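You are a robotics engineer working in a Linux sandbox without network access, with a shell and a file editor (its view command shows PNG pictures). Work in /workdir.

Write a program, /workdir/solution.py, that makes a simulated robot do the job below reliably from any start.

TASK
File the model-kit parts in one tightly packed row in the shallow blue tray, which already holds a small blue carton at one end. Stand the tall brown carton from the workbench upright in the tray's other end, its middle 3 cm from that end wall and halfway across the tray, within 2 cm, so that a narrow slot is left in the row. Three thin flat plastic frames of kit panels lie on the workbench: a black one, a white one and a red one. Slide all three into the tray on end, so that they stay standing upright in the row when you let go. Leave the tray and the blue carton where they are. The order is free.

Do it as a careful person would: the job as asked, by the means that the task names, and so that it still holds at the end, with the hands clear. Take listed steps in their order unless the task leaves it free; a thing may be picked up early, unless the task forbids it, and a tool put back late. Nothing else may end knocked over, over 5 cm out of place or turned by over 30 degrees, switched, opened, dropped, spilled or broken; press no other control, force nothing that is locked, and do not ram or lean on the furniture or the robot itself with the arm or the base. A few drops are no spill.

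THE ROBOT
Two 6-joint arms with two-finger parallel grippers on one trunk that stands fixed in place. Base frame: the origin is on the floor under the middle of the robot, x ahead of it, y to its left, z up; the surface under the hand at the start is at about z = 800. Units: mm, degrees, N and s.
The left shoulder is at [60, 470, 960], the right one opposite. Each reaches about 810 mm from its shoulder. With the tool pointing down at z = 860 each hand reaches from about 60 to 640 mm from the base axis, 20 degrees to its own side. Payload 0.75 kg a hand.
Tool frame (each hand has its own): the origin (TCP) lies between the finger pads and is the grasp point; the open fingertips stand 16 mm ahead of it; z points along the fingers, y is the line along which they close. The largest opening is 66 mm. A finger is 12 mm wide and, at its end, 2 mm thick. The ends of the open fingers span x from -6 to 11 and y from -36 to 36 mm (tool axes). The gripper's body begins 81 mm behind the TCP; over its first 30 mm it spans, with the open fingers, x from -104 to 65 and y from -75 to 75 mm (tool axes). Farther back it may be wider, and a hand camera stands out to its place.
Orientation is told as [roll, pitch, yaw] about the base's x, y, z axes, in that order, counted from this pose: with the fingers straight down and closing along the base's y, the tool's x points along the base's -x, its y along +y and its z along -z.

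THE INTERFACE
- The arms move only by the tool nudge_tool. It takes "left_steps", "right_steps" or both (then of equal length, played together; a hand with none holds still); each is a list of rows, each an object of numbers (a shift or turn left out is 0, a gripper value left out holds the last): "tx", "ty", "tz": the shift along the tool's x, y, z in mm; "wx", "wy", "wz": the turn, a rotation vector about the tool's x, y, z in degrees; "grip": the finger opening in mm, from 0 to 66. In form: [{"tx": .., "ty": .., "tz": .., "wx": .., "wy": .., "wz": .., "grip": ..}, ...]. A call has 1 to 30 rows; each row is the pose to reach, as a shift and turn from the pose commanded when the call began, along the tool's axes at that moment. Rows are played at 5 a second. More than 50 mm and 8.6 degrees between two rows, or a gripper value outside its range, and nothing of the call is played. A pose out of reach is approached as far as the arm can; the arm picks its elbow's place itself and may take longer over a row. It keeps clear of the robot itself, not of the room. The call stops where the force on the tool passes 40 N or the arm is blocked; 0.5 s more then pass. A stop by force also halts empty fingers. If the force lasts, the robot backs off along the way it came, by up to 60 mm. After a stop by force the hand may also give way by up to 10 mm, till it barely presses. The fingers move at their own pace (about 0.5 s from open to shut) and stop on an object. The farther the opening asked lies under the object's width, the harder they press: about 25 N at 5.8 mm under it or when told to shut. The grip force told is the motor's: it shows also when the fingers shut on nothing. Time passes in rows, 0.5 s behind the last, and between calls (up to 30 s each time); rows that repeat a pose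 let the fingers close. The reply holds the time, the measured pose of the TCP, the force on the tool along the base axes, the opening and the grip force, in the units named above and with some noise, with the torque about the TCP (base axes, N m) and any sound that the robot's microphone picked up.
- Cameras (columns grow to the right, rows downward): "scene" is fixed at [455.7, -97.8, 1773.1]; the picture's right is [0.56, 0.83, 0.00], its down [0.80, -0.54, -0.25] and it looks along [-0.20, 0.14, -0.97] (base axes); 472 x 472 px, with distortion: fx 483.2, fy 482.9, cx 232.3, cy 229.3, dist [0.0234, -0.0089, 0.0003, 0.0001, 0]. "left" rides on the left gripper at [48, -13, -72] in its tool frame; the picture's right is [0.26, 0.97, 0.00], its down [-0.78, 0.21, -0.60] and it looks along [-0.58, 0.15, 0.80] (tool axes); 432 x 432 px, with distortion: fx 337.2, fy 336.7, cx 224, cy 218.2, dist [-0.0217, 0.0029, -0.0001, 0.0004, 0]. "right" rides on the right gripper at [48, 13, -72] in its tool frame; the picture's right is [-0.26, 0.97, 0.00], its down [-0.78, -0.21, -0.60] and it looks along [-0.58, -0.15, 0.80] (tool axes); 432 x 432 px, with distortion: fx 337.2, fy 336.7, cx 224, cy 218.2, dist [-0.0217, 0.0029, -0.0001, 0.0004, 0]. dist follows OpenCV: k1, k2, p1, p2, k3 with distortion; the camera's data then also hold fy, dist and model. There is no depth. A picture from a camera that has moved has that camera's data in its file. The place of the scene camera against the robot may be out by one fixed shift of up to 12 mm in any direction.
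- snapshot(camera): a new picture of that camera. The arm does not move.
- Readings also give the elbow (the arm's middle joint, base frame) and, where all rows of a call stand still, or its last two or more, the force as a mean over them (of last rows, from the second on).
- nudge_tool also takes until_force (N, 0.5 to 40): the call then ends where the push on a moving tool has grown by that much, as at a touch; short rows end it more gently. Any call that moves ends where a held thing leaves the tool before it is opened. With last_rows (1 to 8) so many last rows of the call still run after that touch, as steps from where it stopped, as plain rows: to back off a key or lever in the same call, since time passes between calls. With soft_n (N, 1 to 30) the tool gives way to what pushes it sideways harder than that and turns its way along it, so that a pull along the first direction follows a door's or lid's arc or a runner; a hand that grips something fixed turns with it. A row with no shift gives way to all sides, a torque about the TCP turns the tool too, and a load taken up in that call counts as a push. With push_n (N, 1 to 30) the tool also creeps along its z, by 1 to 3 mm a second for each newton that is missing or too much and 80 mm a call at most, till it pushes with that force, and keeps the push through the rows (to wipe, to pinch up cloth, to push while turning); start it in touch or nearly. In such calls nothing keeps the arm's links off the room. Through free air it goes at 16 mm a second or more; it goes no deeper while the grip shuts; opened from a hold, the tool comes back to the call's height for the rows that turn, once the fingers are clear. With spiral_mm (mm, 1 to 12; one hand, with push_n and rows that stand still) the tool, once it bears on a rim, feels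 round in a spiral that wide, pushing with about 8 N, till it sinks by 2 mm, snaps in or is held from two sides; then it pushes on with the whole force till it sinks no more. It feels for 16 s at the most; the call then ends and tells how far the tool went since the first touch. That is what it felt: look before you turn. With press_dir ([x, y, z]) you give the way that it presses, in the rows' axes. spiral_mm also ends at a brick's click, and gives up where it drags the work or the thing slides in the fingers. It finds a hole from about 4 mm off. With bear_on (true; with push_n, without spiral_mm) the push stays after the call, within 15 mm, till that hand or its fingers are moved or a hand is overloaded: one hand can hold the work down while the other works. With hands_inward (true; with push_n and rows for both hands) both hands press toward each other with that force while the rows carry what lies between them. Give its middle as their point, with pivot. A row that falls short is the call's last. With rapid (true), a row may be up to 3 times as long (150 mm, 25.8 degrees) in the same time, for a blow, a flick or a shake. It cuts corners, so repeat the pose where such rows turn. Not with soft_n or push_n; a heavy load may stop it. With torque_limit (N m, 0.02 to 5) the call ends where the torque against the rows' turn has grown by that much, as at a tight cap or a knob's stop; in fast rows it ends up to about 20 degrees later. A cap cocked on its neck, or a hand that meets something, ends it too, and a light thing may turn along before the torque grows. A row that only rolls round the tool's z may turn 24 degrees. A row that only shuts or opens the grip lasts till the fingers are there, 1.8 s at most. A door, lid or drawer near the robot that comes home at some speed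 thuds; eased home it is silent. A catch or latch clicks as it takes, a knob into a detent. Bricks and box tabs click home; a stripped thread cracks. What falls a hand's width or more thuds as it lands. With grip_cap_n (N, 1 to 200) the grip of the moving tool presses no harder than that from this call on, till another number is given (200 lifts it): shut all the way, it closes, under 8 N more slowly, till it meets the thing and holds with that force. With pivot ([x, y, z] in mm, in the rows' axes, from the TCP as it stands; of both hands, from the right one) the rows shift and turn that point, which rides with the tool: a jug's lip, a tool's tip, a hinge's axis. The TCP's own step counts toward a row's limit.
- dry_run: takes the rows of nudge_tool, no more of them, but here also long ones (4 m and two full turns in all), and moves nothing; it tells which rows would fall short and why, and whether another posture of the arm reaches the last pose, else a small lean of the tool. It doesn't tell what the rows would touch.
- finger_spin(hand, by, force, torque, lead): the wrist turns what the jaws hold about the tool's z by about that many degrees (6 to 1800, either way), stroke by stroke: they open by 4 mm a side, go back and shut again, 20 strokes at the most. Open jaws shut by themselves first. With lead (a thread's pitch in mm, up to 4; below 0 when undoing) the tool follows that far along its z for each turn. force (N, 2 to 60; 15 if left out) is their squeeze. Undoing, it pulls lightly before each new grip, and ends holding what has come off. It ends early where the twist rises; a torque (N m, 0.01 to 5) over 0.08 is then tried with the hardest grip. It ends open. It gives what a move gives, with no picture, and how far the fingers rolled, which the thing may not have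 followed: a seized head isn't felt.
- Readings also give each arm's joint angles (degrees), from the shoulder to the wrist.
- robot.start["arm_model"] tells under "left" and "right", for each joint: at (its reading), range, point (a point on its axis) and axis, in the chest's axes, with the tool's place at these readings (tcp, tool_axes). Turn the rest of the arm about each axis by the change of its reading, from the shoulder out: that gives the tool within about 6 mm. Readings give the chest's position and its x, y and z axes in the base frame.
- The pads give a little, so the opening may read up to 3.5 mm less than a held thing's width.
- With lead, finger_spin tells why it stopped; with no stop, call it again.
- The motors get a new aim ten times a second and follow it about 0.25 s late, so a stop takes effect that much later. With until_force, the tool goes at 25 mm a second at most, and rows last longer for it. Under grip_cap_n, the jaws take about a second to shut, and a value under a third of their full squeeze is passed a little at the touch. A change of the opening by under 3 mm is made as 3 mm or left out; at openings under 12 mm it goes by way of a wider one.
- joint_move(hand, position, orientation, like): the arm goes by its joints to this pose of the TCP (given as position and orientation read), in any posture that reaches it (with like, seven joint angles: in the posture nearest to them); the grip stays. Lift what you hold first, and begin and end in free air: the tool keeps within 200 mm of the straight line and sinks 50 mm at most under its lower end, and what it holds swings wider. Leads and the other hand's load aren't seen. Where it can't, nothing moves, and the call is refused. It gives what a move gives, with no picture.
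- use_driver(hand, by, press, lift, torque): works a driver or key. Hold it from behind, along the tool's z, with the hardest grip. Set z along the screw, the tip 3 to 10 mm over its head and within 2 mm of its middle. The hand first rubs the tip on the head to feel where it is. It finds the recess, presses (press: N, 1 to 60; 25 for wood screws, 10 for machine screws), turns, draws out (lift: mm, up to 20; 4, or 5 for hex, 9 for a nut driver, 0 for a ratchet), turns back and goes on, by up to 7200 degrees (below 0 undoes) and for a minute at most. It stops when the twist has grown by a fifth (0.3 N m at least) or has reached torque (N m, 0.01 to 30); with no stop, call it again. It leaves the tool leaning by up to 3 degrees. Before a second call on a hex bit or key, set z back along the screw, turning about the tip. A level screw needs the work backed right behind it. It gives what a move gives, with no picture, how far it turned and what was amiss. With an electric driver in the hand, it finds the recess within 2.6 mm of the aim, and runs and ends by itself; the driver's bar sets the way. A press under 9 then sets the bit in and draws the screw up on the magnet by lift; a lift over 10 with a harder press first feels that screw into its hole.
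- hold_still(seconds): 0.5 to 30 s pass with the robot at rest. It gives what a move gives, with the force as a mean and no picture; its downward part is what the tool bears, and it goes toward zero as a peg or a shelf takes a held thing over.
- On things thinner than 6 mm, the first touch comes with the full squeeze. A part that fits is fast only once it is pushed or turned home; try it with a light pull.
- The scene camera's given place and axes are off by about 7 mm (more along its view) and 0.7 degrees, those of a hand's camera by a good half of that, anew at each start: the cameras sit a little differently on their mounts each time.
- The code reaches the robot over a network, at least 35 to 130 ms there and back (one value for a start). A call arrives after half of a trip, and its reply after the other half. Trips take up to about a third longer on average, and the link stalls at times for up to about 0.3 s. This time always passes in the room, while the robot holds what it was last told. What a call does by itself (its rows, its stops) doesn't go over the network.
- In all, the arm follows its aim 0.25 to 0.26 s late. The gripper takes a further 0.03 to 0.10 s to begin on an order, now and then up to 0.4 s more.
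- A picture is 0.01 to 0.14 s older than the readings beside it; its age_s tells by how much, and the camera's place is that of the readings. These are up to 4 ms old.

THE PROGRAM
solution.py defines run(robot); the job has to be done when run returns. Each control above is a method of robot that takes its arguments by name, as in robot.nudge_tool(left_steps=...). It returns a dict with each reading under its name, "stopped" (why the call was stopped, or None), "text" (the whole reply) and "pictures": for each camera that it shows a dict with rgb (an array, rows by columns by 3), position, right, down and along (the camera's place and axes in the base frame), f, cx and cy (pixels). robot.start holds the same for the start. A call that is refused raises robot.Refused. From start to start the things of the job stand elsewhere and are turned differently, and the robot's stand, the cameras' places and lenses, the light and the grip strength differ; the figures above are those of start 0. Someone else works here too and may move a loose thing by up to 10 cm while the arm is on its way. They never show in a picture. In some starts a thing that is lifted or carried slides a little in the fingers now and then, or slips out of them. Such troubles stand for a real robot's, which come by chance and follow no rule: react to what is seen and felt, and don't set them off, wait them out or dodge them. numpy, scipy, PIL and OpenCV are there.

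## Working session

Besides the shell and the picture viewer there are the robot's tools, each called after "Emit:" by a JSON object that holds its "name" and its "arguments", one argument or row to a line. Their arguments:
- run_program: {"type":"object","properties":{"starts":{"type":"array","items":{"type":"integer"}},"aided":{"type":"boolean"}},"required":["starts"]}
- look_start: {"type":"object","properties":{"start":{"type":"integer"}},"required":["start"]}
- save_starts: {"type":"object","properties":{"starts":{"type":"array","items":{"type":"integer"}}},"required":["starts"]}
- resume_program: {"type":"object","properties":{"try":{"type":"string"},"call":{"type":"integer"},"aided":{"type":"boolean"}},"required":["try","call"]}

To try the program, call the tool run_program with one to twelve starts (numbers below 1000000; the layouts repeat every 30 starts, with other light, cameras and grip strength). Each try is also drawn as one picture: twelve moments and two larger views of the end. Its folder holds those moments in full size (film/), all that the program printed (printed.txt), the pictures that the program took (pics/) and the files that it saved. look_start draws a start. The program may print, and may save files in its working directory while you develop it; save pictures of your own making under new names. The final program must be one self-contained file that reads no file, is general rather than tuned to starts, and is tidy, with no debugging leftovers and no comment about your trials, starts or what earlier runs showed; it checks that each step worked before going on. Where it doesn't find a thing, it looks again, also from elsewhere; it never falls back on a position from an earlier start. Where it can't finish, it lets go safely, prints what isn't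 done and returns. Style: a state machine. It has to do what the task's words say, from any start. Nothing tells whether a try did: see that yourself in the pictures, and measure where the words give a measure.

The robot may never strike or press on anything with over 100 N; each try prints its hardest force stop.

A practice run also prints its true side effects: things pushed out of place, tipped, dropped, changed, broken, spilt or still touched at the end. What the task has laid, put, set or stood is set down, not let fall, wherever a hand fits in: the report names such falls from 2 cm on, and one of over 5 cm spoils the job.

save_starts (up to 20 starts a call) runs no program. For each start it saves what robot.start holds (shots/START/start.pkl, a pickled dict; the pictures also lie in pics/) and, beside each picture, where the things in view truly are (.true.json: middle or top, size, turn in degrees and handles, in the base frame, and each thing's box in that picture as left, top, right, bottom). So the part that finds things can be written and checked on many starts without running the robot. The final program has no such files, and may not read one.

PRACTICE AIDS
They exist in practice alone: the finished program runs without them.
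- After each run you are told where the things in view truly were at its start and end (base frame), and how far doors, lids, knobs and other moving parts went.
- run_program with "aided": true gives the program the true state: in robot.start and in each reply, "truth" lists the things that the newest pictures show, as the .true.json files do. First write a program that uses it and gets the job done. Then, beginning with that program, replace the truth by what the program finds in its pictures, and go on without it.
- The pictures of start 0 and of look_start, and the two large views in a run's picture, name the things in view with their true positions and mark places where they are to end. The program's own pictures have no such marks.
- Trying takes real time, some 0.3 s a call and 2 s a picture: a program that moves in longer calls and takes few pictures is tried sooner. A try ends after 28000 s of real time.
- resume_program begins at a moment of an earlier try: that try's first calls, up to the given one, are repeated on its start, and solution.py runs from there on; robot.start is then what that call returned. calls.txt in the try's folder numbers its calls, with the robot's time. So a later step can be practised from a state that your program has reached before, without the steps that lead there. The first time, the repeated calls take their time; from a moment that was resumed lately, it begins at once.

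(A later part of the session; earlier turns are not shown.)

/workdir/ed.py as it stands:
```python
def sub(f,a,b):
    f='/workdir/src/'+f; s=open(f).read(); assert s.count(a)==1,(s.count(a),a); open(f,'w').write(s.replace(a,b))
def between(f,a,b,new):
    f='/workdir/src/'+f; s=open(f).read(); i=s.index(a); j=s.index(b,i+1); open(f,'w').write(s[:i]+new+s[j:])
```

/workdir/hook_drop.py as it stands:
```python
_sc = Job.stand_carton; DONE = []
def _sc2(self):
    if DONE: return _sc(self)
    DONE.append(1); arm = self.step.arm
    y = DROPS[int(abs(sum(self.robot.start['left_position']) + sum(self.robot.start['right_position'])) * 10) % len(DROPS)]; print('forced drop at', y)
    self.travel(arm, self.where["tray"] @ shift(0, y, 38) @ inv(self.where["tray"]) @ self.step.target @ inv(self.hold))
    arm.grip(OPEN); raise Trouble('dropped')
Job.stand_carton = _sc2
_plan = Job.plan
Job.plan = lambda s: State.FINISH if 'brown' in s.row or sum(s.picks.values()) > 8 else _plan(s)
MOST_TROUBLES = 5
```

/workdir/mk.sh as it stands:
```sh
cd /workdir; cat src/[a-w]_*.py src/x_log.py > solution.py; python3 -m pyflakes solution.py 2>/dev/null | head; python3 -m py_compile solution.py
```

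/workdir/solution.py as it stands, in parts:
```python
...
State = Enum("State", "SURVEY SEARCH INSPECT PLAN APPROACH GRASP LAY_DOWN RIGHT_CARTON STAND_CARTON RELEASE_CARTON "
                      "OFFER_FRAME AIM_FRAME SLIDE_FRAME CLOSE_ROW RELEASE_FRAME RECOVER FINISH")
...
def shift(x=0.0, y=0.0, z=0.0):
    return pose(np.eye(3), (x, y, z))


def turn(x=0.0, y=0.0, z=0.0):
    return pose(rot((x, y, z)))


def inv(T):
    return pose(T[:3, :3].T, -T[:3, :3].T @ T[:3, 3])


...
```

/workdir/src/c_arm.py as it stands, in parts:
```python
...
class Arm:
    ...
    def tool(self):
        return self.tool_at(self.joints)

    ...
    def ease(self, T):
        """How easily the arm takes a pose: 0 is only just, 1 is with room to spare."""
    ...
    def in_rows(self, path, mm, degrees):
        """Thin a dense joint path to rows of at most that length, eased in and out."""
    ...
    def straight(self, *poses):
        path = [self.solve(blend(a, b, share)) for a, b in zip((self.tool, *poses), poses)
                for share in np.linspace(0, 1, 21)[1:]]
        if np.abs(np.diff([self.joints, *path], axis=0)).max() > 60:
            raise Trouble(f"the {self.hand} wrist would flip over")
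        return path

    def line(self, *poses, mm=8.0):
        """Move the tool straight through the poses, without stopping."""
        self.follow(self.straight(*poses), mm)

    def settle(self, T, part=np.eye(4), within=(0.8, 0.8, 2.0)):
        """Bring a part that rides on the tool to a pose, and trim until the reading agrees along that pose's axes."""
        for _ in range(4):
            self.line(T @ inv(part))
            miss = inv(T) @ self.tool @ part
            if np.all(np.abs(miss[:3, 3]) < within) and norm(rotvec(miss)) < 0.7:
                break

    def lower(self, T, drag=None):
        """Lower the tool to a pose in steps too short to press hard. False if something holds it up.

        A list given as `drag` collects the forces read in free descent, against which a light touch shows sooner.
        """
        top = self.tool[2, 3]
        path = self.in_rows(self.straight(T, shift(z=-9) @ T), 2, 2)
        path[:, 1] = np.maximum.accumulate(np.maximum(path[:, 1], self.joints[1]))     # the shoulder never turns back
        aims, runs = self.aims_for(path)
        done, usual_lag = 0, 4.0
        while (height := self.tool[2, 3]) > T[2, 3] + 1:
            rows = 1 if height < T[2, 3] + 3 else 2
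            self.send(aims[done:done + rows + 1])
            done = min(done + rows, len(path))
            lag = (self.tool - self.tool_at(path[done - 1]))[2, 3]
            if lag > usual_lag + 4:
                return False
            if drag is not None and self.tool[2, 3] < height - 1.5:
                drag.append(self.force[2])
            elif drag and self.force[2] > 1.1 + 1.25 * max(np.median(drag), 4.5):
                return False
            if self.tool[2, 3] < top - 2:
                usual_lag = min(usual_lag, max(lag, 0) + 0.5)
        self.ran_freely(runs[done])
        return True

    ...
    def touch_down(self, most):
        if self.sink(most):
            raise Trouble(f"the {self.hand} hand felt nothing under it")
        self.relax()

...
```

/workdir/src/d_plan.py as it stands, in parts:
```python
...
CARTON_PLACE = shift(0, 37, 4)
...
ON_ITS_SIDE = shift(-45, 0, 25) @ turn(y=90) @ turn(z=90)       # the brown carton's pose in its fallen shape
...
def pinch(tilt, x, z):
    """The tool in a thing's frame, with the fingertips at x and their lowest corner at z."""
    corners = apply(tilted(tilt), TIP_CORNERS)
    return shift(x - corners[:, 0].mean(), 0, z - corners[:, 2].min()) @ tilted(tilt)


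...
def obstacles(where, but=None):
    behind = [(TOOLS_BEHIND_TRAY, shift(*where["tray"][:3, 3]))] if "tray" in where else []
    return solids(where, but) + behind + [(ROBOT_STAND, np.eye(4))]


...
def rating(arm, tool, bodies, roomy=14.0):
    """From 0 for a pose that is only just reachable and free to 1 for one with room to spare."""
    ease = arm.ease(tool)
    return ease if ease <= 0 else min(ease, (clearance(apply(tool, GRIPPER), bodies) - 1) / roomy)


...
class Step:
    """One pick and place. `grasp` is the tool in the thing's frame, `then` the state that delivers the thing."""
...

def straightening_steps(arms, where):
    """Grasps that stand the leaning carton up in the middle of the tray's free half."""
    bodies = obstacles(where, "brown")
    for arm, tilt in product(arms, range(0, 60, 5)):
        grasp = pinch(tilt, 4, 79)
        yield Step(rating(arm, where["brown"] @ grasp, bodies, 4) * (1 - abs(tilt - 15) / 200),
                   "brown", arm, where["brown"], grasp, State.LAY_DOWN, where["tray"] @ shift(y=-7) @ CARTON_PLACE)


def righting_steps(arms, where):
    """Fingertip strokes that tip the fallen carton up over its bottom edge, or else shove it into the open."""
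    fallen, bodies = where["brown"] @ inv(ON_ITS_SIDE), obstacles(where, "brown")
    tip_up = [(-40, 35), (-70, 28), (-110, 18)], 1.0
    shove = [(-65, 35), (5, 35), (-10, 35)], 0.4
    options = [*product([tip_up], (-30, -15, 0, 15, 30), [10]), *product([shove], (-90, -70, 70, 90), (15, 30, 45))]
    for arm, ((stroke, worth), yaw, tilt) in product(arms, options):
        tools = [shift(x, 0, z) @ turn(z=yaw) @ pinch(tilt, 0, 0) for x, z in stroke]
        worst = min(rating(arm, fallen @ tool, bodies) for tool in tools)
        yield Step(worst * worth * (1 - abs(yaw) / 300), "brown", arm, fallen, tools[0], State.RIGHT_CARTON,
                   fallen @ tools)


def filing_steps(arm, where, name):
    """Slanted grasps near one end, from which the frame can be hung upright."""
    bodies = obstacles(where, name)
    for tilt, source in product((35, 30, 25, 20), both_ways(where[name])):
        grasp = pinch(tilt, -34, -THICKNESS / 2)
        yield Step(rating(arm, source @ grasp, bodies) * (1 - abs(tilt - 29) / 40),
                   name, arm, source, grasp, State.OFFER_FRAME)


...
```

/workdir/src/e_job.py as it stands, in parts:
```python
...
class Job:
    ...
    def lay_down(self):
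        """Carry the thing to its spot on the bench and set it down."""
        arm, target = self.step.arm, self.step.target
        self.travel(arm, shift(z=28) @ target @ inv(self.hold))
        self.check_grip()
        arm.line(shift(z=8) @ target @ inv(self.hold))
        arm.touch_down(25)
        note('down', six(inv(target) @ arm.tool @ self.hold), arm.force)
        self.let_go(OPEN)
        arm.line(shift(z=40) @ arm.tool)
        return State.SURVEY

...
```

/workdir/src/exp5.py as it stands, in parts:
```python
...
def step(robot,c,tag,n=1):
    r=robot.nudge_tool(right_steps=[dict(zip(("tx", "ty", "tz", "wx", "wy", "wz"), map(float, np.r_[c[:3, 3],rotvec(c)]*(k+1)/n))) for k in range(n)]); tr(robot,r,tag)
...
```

View /workdir/m1.png

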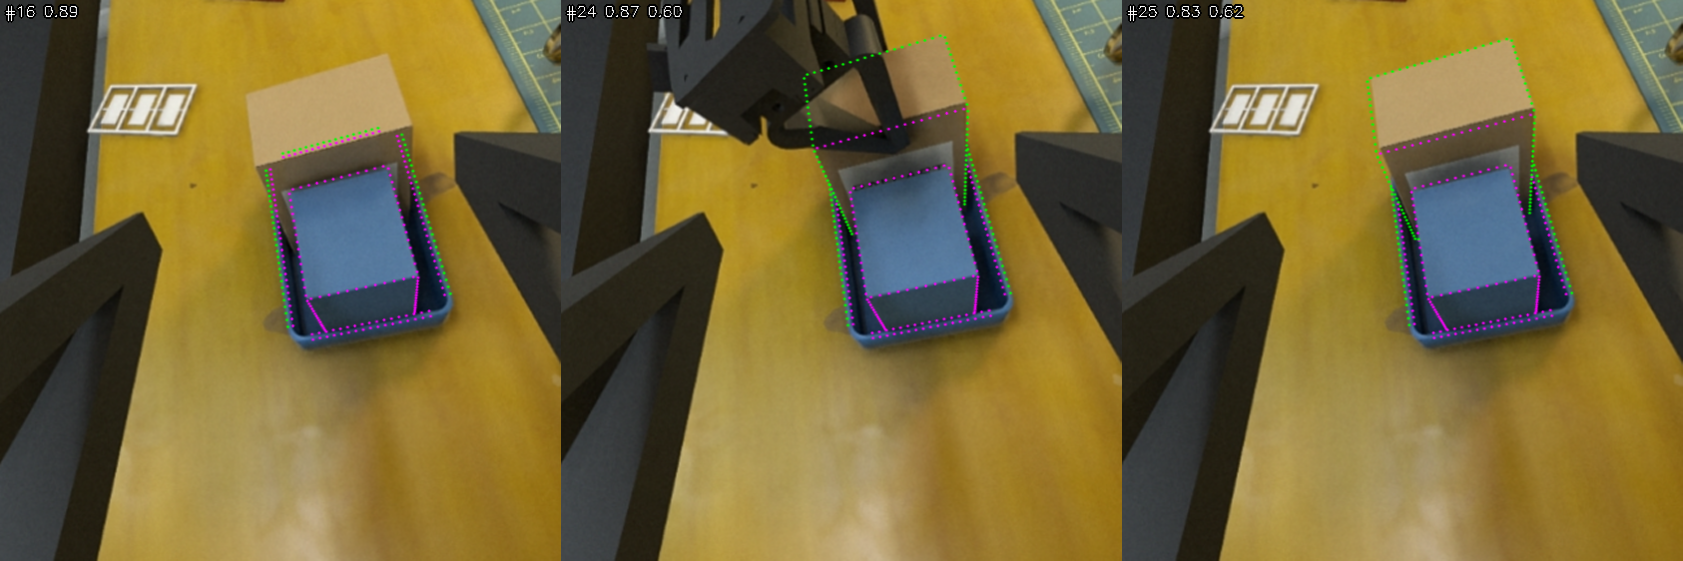

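```bash
cd /workdir && cat > /tmp/e.py <<'E'
from ed import *
between('d_plan.py','def straightening_steps','def filing_steps','''def straightening_steps(arms, where):
    """Grasps that stand the leaning carton up in the middle of the tray's free half."""
    source, target, bodies = where["brown"], where["tray"] @ shift(y=-7) @ CARTON_PLACE, obstacles(where, "brown")
    for arm, tilt in product(arms, range(0, 60, 5)):
        grasp = pinch(tilt, 4, 79)
        worst = min(rating(arm, source @ grasp, bodies, 4), arm.ease(shift(z=45) @ target @ grasp))
        yield Step(worst * (1 - abs(tilt - 15) / 200), "brown", arm, source, grasp, State.LAY_DOWN, target)


def righting_steps(arms, where):
    """Fingertip strokes that tip the fallen carton up over its bottom edge, or else shove it into the open."""
    fallen, bodies = where["brown"] @ inv(ON_ITS_SIDE), obstacles(where, "brown")
    tip_up = [(-40, 35), (-70, 28), (-110, 18)], 45, 1.0
    shove = [(-65, 35), (5, 35), (-10, 35)], 14, 0.4
    options = [*product([tip_up], (-30, -15, 0, 15, 30), [10]), *product([shove], (-90, -70, 70, 90), (15, 30, 45))]
    for arm, ((stroke, room, worth), yaw, tilt) in product(arms, options):
        tools = [shift(x, 0, z) @ turn(z=yaw) @ pinch(tilt, 0, 0) for x, z in stroke]
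        worst = min(rating(arm, fallen @ tool, bodies, room) for tool in tools)
        yield Step(worst * worth * (1 - abs(yaw) / 300), "brown", arm, fallen, tools[0], State.RIGHT_CARTON,
                   fallen @ tools)


''')
sub('c_arm.py','''        top = self.tool[2, 3]
        path = self.in_rows(self.straight(T, shift(z=-9) @ T), 2, 2)
''','''        top, patience = self.tool[2, 3], 7 if drag is None else 4
        path = self.in_rows(self.straight(T, shift(z=-5 - patience) @ T), 2, 2)
''')
sub('c_arm.py','if lag > usual_lag + 4:','if lag > usual_lag + patience:')
sub('e_job.py','''        arm.line(shift(z=8) @ target @ inv(self.hold))
        arm.touch_down(25)
''','''        if self.step.name == "brown":
            arm.settle(shift(z=28) @ target, self.hold, (1.5, 1.5, 4))
        else:
            arm.line(shift(z=8) @ target @ inv(self.hold))
        arm.touch_down((arm.tool @ self.hold - target)[2, 3] + 15)
''')
E
PYTHONPATH=. python3 /tmp/e.py; sh mk.sh; cat hook_drop.py >> solution.py; echo 'DROPS=[5,12,20,30,40,48]' >> solution.py
```

```text
(no output)
```

Emit:
{"name": "run_program", "arguments": {
  "starts": [60,63,72,74,75],
  "aided": true
}}

```text
start 60: the program ran to its end; ended at 269 s after 147 calls; force stops 0; side effects: none; picture: runs/032_start60/film.png
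truly, at the start (base frame, mm): box of model ballast middle [413.0, 262.0, 845.0], turned 0.0 degrees; sprue of kit panels middle [405.0, -192.0, 801.0], turned 55.0 degrees; helping-hands stand middle [650.0, 86.0, 851.0], turned -92.0 degrees; sprue of kit panels middle [274.0, 143.0, 801.0], turned -66.0 degrees; sprue of kit panels middle [328.0, 344.0, 801.0], turned -77.0 degrees; box of model diodes middle [400.0, -30.0, 839.0], turned -90.0 degrees; parts tray middle [400.0, 0.0, 812.0], turned -90.0 degrees; small craft mat middle [554.0, -72.0, 803.0], turned -90.0 degrees; magnifier middle [569.0, 84.0, 856.0], turned to -0.2 degrees (shut -5.0, open 95.0); yellow strip lead middle [665.0, -101.0, 881.0]; magnifier wing nut middle [626.0, 80.0, 886.0], turned to 0.0 degrees (shut -180.0, open 90.0); clip arm middle [664.0, 26.0, 921.0], turned to -0.0 degrees (shut -60.0, open 60.0); blue strip lead middle [654.0, -38.0, 846.0]; wired light strip middle [676.0, 18.0, 947.0], turned -97.0 degrees; crocodile clip middle [674.0, 23.0, 927.0], turned to -0.1 degrees (shut 0.0, open 26.0); pliers handle middle [644.0, -164.0, 828.0], turned to 34.0 degrees (shut 0.0, open 50.0)
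truly, at the end (base frame, mm): box of model ballast middle [404.0, 38.0, 849.0], turned 0.0 degrees; sprue of kit panels middle [405.0, -192.0, 801.0], turned 55.0 degrees; helping-hands stand middle [650.0, 86.0, 851.0], turned -92.0 degrees; sprue of kit panels middle [274.0, 143.0, 801.0], turned -66.0 degrees; sprue of kit panels middle [328.0, 344.0, 801.0], turned -77.0 degrees; model wall panel middle [410.0, -700.0, 801.0], turned -90.0 degrees; sponge middle [290.0, -780.0, 816.0]; model entrance steps middle [530.0, 510.0, 806.0], turned -86.0 degrees; wire spool middle [609.0, -679.0, 815.0], turned 60.0 degrees; model platform panel middle [410.0, -860.0, 801.0], turned -90.0 degrees; art brush middle [500.0, -820.0, 805.0], turned -92.0 degrees; green circuit board middle [625.0, 452.0, 801.0], turned -98.0 degrees; notched model roof middle [570.0, 350.0, 810.0], turned -84.0 degrees; art brush middle [530.0, -820.0, 805.0], turned -87.0 degrees
truly, parts that move: magnifier turns from -5 (shut) to 95 (open) degrees: -0.2 at the start, -0.2 to -0.2 on the way, -0.2 at the end; magnifier wing nut turns from -180 (shut) to 90 (open) degrees: 0 at the start, 0 to 0 on the way, 0 at the end; clip arm turns from -60 (shut) to 60 (open) degrees: -0 at the start, -0 to -0 on the way, -0 at the end; crocodile clip turns from 0 (shut) to 26 (open) degrees: -0.1 at the start, -0.1 to -0.1 on the way, -0.1 at the end; pliers handle turns from 0 (shut) to 50 (open) degrees: 34 at the start, 34 to 34 on the way, 34 at the end; spare clamp pin turns from -50 (shut) to 50 (open) degrees: -0 at the start, -0 to -0 on the way, -0 at the end; spare-clamp wing nut turns from -180 (shut) to 90 (open) degrees: -0 at the start, -0 to -0 on the way, -0 at the end; stand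 cross bar turns from -60 (shut) to 60 (open) degrees: -0 at the start, -0 to -0 on the way, -0 at the end
APPROACH: the left camera does not show the brown one where it was
forced drop at 5
STAND_CARTON: dropped
Not done. Missing from the row: white, red, black

start 63: the program ran to its end; ended at 230 s after 136 calls; force stops 0; side effects: none; picture: runs/032_start63/film.png
truly, at the start (base frame, mm): box of model ballast middle [404.0, 156.0, 845.0], turned 0.0 degrees; parts tray top [400.0, -50.0, 804.0], turned -90.0 degrees; sprue of kit panels middle [284.0, -350.0, 801.0], turned -144.0 degrees; helping-hands stand middle [650.0, 36.0, 851.0], turned -92.0 degrees; sprue of kit panels middle [252.0, 132.0, 801.0], turned 69.0 degrees; sprue of kit panels middle [367.0, 264.0, 801.0], turned 59.0 degrees; box of model diodes middle [400.0, -80.0, 839.0], turned -90.0 degrees; parts tray middle [400.0, -50.0, 812.0], turned -90.0 degrees; small craft mat middle [554.0, -122.0, 803.0], turned -90.0 degrees; magnifier middle [569.0, 34.0, 856.0], turned to -0.2 degrees (shut -5.0, open 95.0); clip wing nut middle [647.0, -13.0, 895.0], turned to 0.0 degrees (shut -180.0, open 90.0); magnifier wing nut middle [625.0, 30.0, 886.0], turned to 0.0 degrees (shut -180.0, open 90.0); yellow strip lead middle [664.0, -151.0, 881.0]; clip arm middle [664.0, -24.0, 921.0], turned to -0.0 degrees (shut -60.0, open 60.0); blue strip lead middle [654.0, -88.0, 846.0]; wired light strip middle [676.0, -32.0, 947.0], turned -97.0 degrees
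truly, at the end (base frame, mm): box of model ballast middle [407.0, -12.0, 849.0], turned 0.0 degrees; sprue of kit panels middle [284.0, -350.0, 801.0], turned -144.0 degrees; helping-hands stand middle [650.0, 36.0, 851.0], turned -92.0 degrees; sprue of kit panels middle [252.0, 132.0, 801.0], turned 69.0 degrees; sprue of kit panels middle [367.0, 264.0, 801.0], turned 59.0 degrees; model wall panel middle [410.0, -750.0, 801.0], turned -90.0 degrees; model entrance steps middle [530.0, 460.0, 806.0], turned -86.0 degrees; sponge middle [290.0, -830.0, 816.0]; wire spool middle [608.0, -729.0, 815.0], turned 60.0 degrees
truly, parts that move: magnifier turns from -5 (shut) to 95 (open) degrees: -0.2 at the start, -0.2 to -0.2 on the way, -0.2 at the end; clip wing nut turns from -180 (shut) to 90 (open) degrees: 0 at the start, 0 to 0 on the way, 0 at the end; magnifier wing nut turns from -180 (shut) to 90 (open) degrees: 0 at the start, 0 to 0 on the way, 0 at the end; clip arm turns from -60 (shut) to 60 (open) degrees: -0 at the start, -0 to -0 on the way, -0 at the end; spare-clamp wing nut turns from -180 (shut) to 90 (open) degrees: -0 at the start, -0 to -0 on the way, -0 at the end; spare clamp pin turns from -50 (shut) to 50 (open) degrees: -0 at the start, -0 to -0 on the way, -0 at the end; stand cross bar turns from -60 (shut) to 60 (open) degrees: -0 at the start, -0 to -0 on the way, -0 at the end; bar wing nut turns from -180 (shut) to 90 (open) degrees: -0 at the start, -0 to -0 on the way, -0 at the end
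forced drop at 5
STAND_CARTON: dropped
Not done. Missing from the row: white, red, black

start 72: the program ran to its end; ended at 271 s after 144 calls; force stops 0; side effects: none; picture: runs/032_start72/film.png
truly, at the start (base frame, mm): box of model ballast middle [410.0, 184.0, 845.0], turned 0.0 degrees; parts tray top [450.0, -50.0, 804.0], turned -90.0 degrees; sprue of kit panels middle [452.0, -194.0, 801.0], turned -110.0 degrees; helping-hands stand middle [700.0, 36.0, 851.0], turned -91.0 degrees; sprue of kit panels middle [300.0, 85.0, 801.0], turned 37.0 degrees; sprue of kit panels middle [445.0, 305.0, 801.0], turned -121.0 degrees; box of model diodes middle [450.0, -80.0, 839.0], turned -90.0 degrees; parts tray middle [450.0, -50.0, 812.0], turned -90.0 degrees; magnifier middle [619.0, 35.0, 856.0], turned to -0.2 degrees (shut -5.0, open 95.0); small craft mat middle [604.0, -122.0, 803.0], turned -90.0 degrees; magnifier wing nut middle [675.0, 31.0, 886.0], turned to 0.0 degrees (shut -180.0, open 90.0); clip wing nut middle [697.0, -13.0, 895.0], turned to 0.0 degrees (shut -180.0, open 90.0); clip arm middle [714.0, -24.0, 921.0], turned to -0.0 degrees (shut -60.0, open 60.0); wired light strip middle [726.0, -32.0, 947.0], turned -97.0 degrees; crocodile clip middle [724.0, -26.0, 927.0], turned to -0.1 degrees (shut 0.0, open 26.0); blue strip lead middle [704.0, -88.0, 846.0]
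truly, at the end (base frame, mm): box of model ballast middle [453.0, -13.0, 849.0], turned 0.0 degrees; parts tray top [451.0, -50.0, 804.0], turned -90.0 degrees; sprue of kit panels middle [452.0, -194.0, 801.0], turned -110.0 degrees; helping-hands stand middle [700.0, 36.0, 851.0], turned -91.0 degrees; sprue of kit panels middle [300.0, 85.0, 801.0], turned 37.0 degrees; sprue of kit panels middle [445.0, 305.0, 801.0], turned -121.0 degrees; model wall panel middle [460.0, -750.0, 801.0], turned -90.0 degrees; sponge middle [340.0, -830.0, 816.0]; model entrance steps middle [580.0, 460.0, 806.0], turned -86.0 degrees
truly, parts that move: magnifier turns from -5 (shut) to 95 (open) degrees: -0.2 at the start, -0.2 to -0.2 on the way, -0.2 at the end; magnifier wing nut turns from -180 (shut) to 90 (open) degrees: 0 at the start, 0 to 0 on the way, 0 at the end; clip wing nut turns from -180 (shut) to 90 (open) degrees: 0 at the start, 0 to 0 on the way, 0 at the end; clip arm turns from -60 (shut) to 60 (open) degrees: -0 at the start, -0 to -0 on the way, -0 at the end; crocodile clip turns from 0 (shut) to 26 (open) degrees: -0.1 at the start, -0.1 to -0.1 on the way, -0.1 at the end; spare clamp pin turns from -50 (shut) to 50 (open) degrees: -0 at the start, -0 to -0 on the way, -0 at the end; spare-clamp wing nut turns from -180 (shut) to 90 (open) degrees: -0 at the start, -0 to -0 on the way, -0 at the end; stand cross bar turns from -60 (shut) to 60 (open) degrees: -0 at the start, -0 to -0 on the way, -0 at the end
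forced drop at 12
STAND_CARTON: stopped in row 5 (left hand): the held thing left the tool
APPROACH: the left camera does not show the brown one where it was
STAND_CARTON: stopped in row 8 (left hand): the held thing left the tool
Not done. Missing from the row: white, red, black

start 74: the program ran to its end; ended at 325 s after 171 calls; force stops 0; side effects: none; picture: runs/032_start74/film.png
truly, at the start (base frame, mm): box of model ballast middle [461.0, 127.0, 845.0], turned 0.0 degrees; parts tray top [450.0, 0.0, 804.0], turned -90.0 degrees; sprue of kit panels middle [380.0, -293.0, 801.0], turned -163.0 degrees; helping-hands stand middle [700.0, 86.0, 851.0], turned -92.0 degrees; sprue of kit panels middle [416.0, 232.0, 801.0], turned 144.0 degrees; sprue of kit panels middle [373.0, 328.0, 801.0], turned -93.0 degrees; box of model diodes middle [450.0, -30.0, 839.0], turned -90.0 degrees; parts tray middle [450.0, 0.0, 812.0], turned -90.0 degrees; small craft mat middle [604.0, -72.0, 803.0], turned -90.0 degrees; magnifier middle [619.0, 84.0, 856.0], turned to -0.2 degrees (shut -5.0, open 95.0); magnifier wing nut middle [676.0, 80.0, 886.0], turned to 0.0 degrees (shut -180.0, open 90.0)
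truly, at the end (base frame, mm): box of model ballast middle [454.0, 37.0, 849.0], turned 0.0 degrees; sprue of kit panels middle [380.0, -293.0, 801.0], turned -163.0 degrees; helping-hands stand middle [700.0, 86.0, 851.0], turned -92.0 degrees; sprue of kit panels middle [403.0, 250.0, 801.0], turned 159.0 degrees; sprue of kit panels middle [372.0, 330.0, 801.0], turned -91.0 degrees; model wall panel middle [460.0, -700.0, 801.0], turned -90.0 degrees; sponge middle [340.0, -780.0, 816.0]; model platform panel middle [460.0, -860.0, 801.0], turned -90.0 degrees
truly, parts that move: magnifier turns from -5 (shut) to 95 (open) degrees: -0.2 at the start, -0.2 to -0.2 on the way, -0.2 at the end; magnifier wing nut turns from -180 (shut) to 90 (open) degrees: 0 at the start, 0 to 0 on the way, 0 at the end; spare clamp pin turns from -50 (shut) to 50 (open) degrees: -0 at the start, -0 to -0 on the way, -0 at the end; spare-clamp wing nut turns from -180 (shut) to 90 (open) degrees: -0 at the start, -0 to -0 on the way, -0 at the end; stand cross bar turns from -60 (shut) to 60 (open) degrees: -0 at the start, -0 to -0 on the way, -0 at the end; bar wing nut turns from -180 (shut) to 90 (open) degrees: -0 at the start, -0 to -0 on the way, -0 at the end; clip wing nut turns from -180 (shut) to 90 (open) degrees: 0 at the start, 0 to 0 on the way, 0 at the end; clip arm turns from -60 (shut) to 60 (open) degrees: -0 at the start, -0 to -0 on the way, -0 at the end
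APPROACH: the left camera does not show the brown one where it was
forced drop at 40
STAND_CARTON: dropped
Not done. Missing from the row: white, red, black

start 75: the program ran to its end; ended at 229 s after 132 calls; force stops 0; side effects: none; picture: runs/032_start75/film.png
truly, at the start (base frame, mm): box of model ballast middle [359.0, 200.0, 845.0], turned 0.0 degrees; parts tray top [400.0, 0.0, 804.0], turned -90.0 degrees; sprue of kit panels middle [299.0, -260.0, 801.0], turned -9.0 degrees; helping-hands stand middle [650.0, 86.0, 851.0], turned -92.0 degrees; sprue of kit panels middle [277.0, 96.0, 801.0], turned -81.0 degrees; sprue of kit panels middle [279.0, 298.0, 801.0], turned -8.0 degrees; box of model diodes middle [400.0, -30.0, 839.0], turned -90.0 degrees; parts tray middle [400.0, 0.0, 812.0], turned -90.0 degrees; small craft mat middle [554.0, -72.0, 803.0], turned -90.0 degrees; magnifier middle [569.0, 84.0, 856.0], turned to -0.2 degrees (shut -5.0, open 95.0); clip wing nut middle [647.0, 37.0, 895.0], turned to 0.0 degrees (shut -180.0, open 90.0); clip arm middle [664.0, 26.0, 921.0], turned to -0.0 degrees (shut -60.0, open 60.0); wired light strip middle [676.0, 18.0, 947.0], turned -97.0 degrees; crocodile clip middle [674.0, 23.0, 927.0], turned to -0.1 degrees (shut 0.0, open 26.0); blue strip lead middle [654.0, -38.0, 846.0]; yellow strip lead middle [665.0, -101.0, 881.0]
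truly, at the end (base frame, mm): box of model ballast middle [405.0, 34.0, 849.0], turned 0.0 degrees; parts tray top [403.0, -3.0, 804.0], turned -90.0 degrees; sprue of kit panels middle [299.0, -260.0, 801.0], turned -9.0 degrees; helping-hands stand middle [650.0, 86.0, 851.0], turned -92.0 degrees; sprue of kit panels middle [277.0, 96.0, 801.0], turned -81.0 degrees; sprue of kit panels middle [279.0, 298.0, 801.0], turned -8.0 degrees; model wall panel middle [410.0, -700.0, 801.0], turned -90.0 degrees; sponge middle [290.0, -780.0, 816.0]; model entrance steps middle [530.0, 510.0, 806.0], turned -86.0 degrees; wire spool middle [609.0, -679.0, 815.0], turned 60.0 degrees; model platform panel middle [410.0, -860.0, 801.0], turned -90.0 degrees; soldering iron middle [702.0, 535.0, 842.0], turned -90.0 degrees; art brush middle [500.0, -820.0, 805.0], turned -92.0 degrees; green circuit board middle [625.0, 452.0, 801.0], turned -98.0 degrees; notched model roof middle [570.0, 350.0, 810.0], turned -84.0 degrees; art brush middle [530.0, -820.0, 805.0], turned -87.0 degrees
truly, parts that move: magnifier turns from -5 (shut) to 95 (open) degrees: -0.2 at the start, -0.2 to -0.2 on the way, -0.2 at the end; clip wing nut turns from -180 (shut) to 90 (open) degrees: 0 at the start, 0 to 0 on the way, 0 at the end; clip arm turns from -60 (shut) to 60 (open) degrees: -0 at the start, -0 to -0 on the way, -0 at the end; crocodile clip turns from 0 (shut) to 26 (open) degrees: -0.1 at the start, -0.1 to -0.1 on the way, -0.1 at the end; pliers handle turns from 0 (shut) to 50 (open) degrees: 34 at the start, 34 to 34 on the way, 34 at the end; stand cross bar turns from -60 (shut) to 60 (open) degrees: -0 at the start, -0 to -0 on the way, -0 at the end; magnifier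 wing nut turns from -180 (shut) to 90 (open) degrees: 0 at the start, 0 to 0 on the way, 0 at the end; spare clamp pin turns from -50 (shut) to 50 (open) degrees: -0 at the start, -0 to -0 on the way, -0 at the end
forced drop at 20
STAND_CARTON: dropped
Not done. Missing from the row: white, red, black
```

```bash
cd /workdir && sh mk.sh && cat mk.sh && mkdir -p keep/src032 && cp src/*.py keep/src032/ && wc -l src/*.py solution.py
```

```text
cd /workdir; cat src/[a-w]_*.py src/x_log.py > solution.py; python3 -m pyflakes solution.py 2>/dev/null | head; python3 -m py_compile solution.py
    78 src/a_geom.py
   393 src/b_vision.py
    34 src/base0.py
   262 src/c_arm.py
   187 src/d_plan.py
   550 src/e_job.py
    28 src/exp1.py
    26 src/exp2.py
    87 src/exp3.py
    14 src/exp4.py
    11 src/exp5.py
    18 src/exp6.py
    60 src/x_log.py
  1530 solution.py
  3278 total
```

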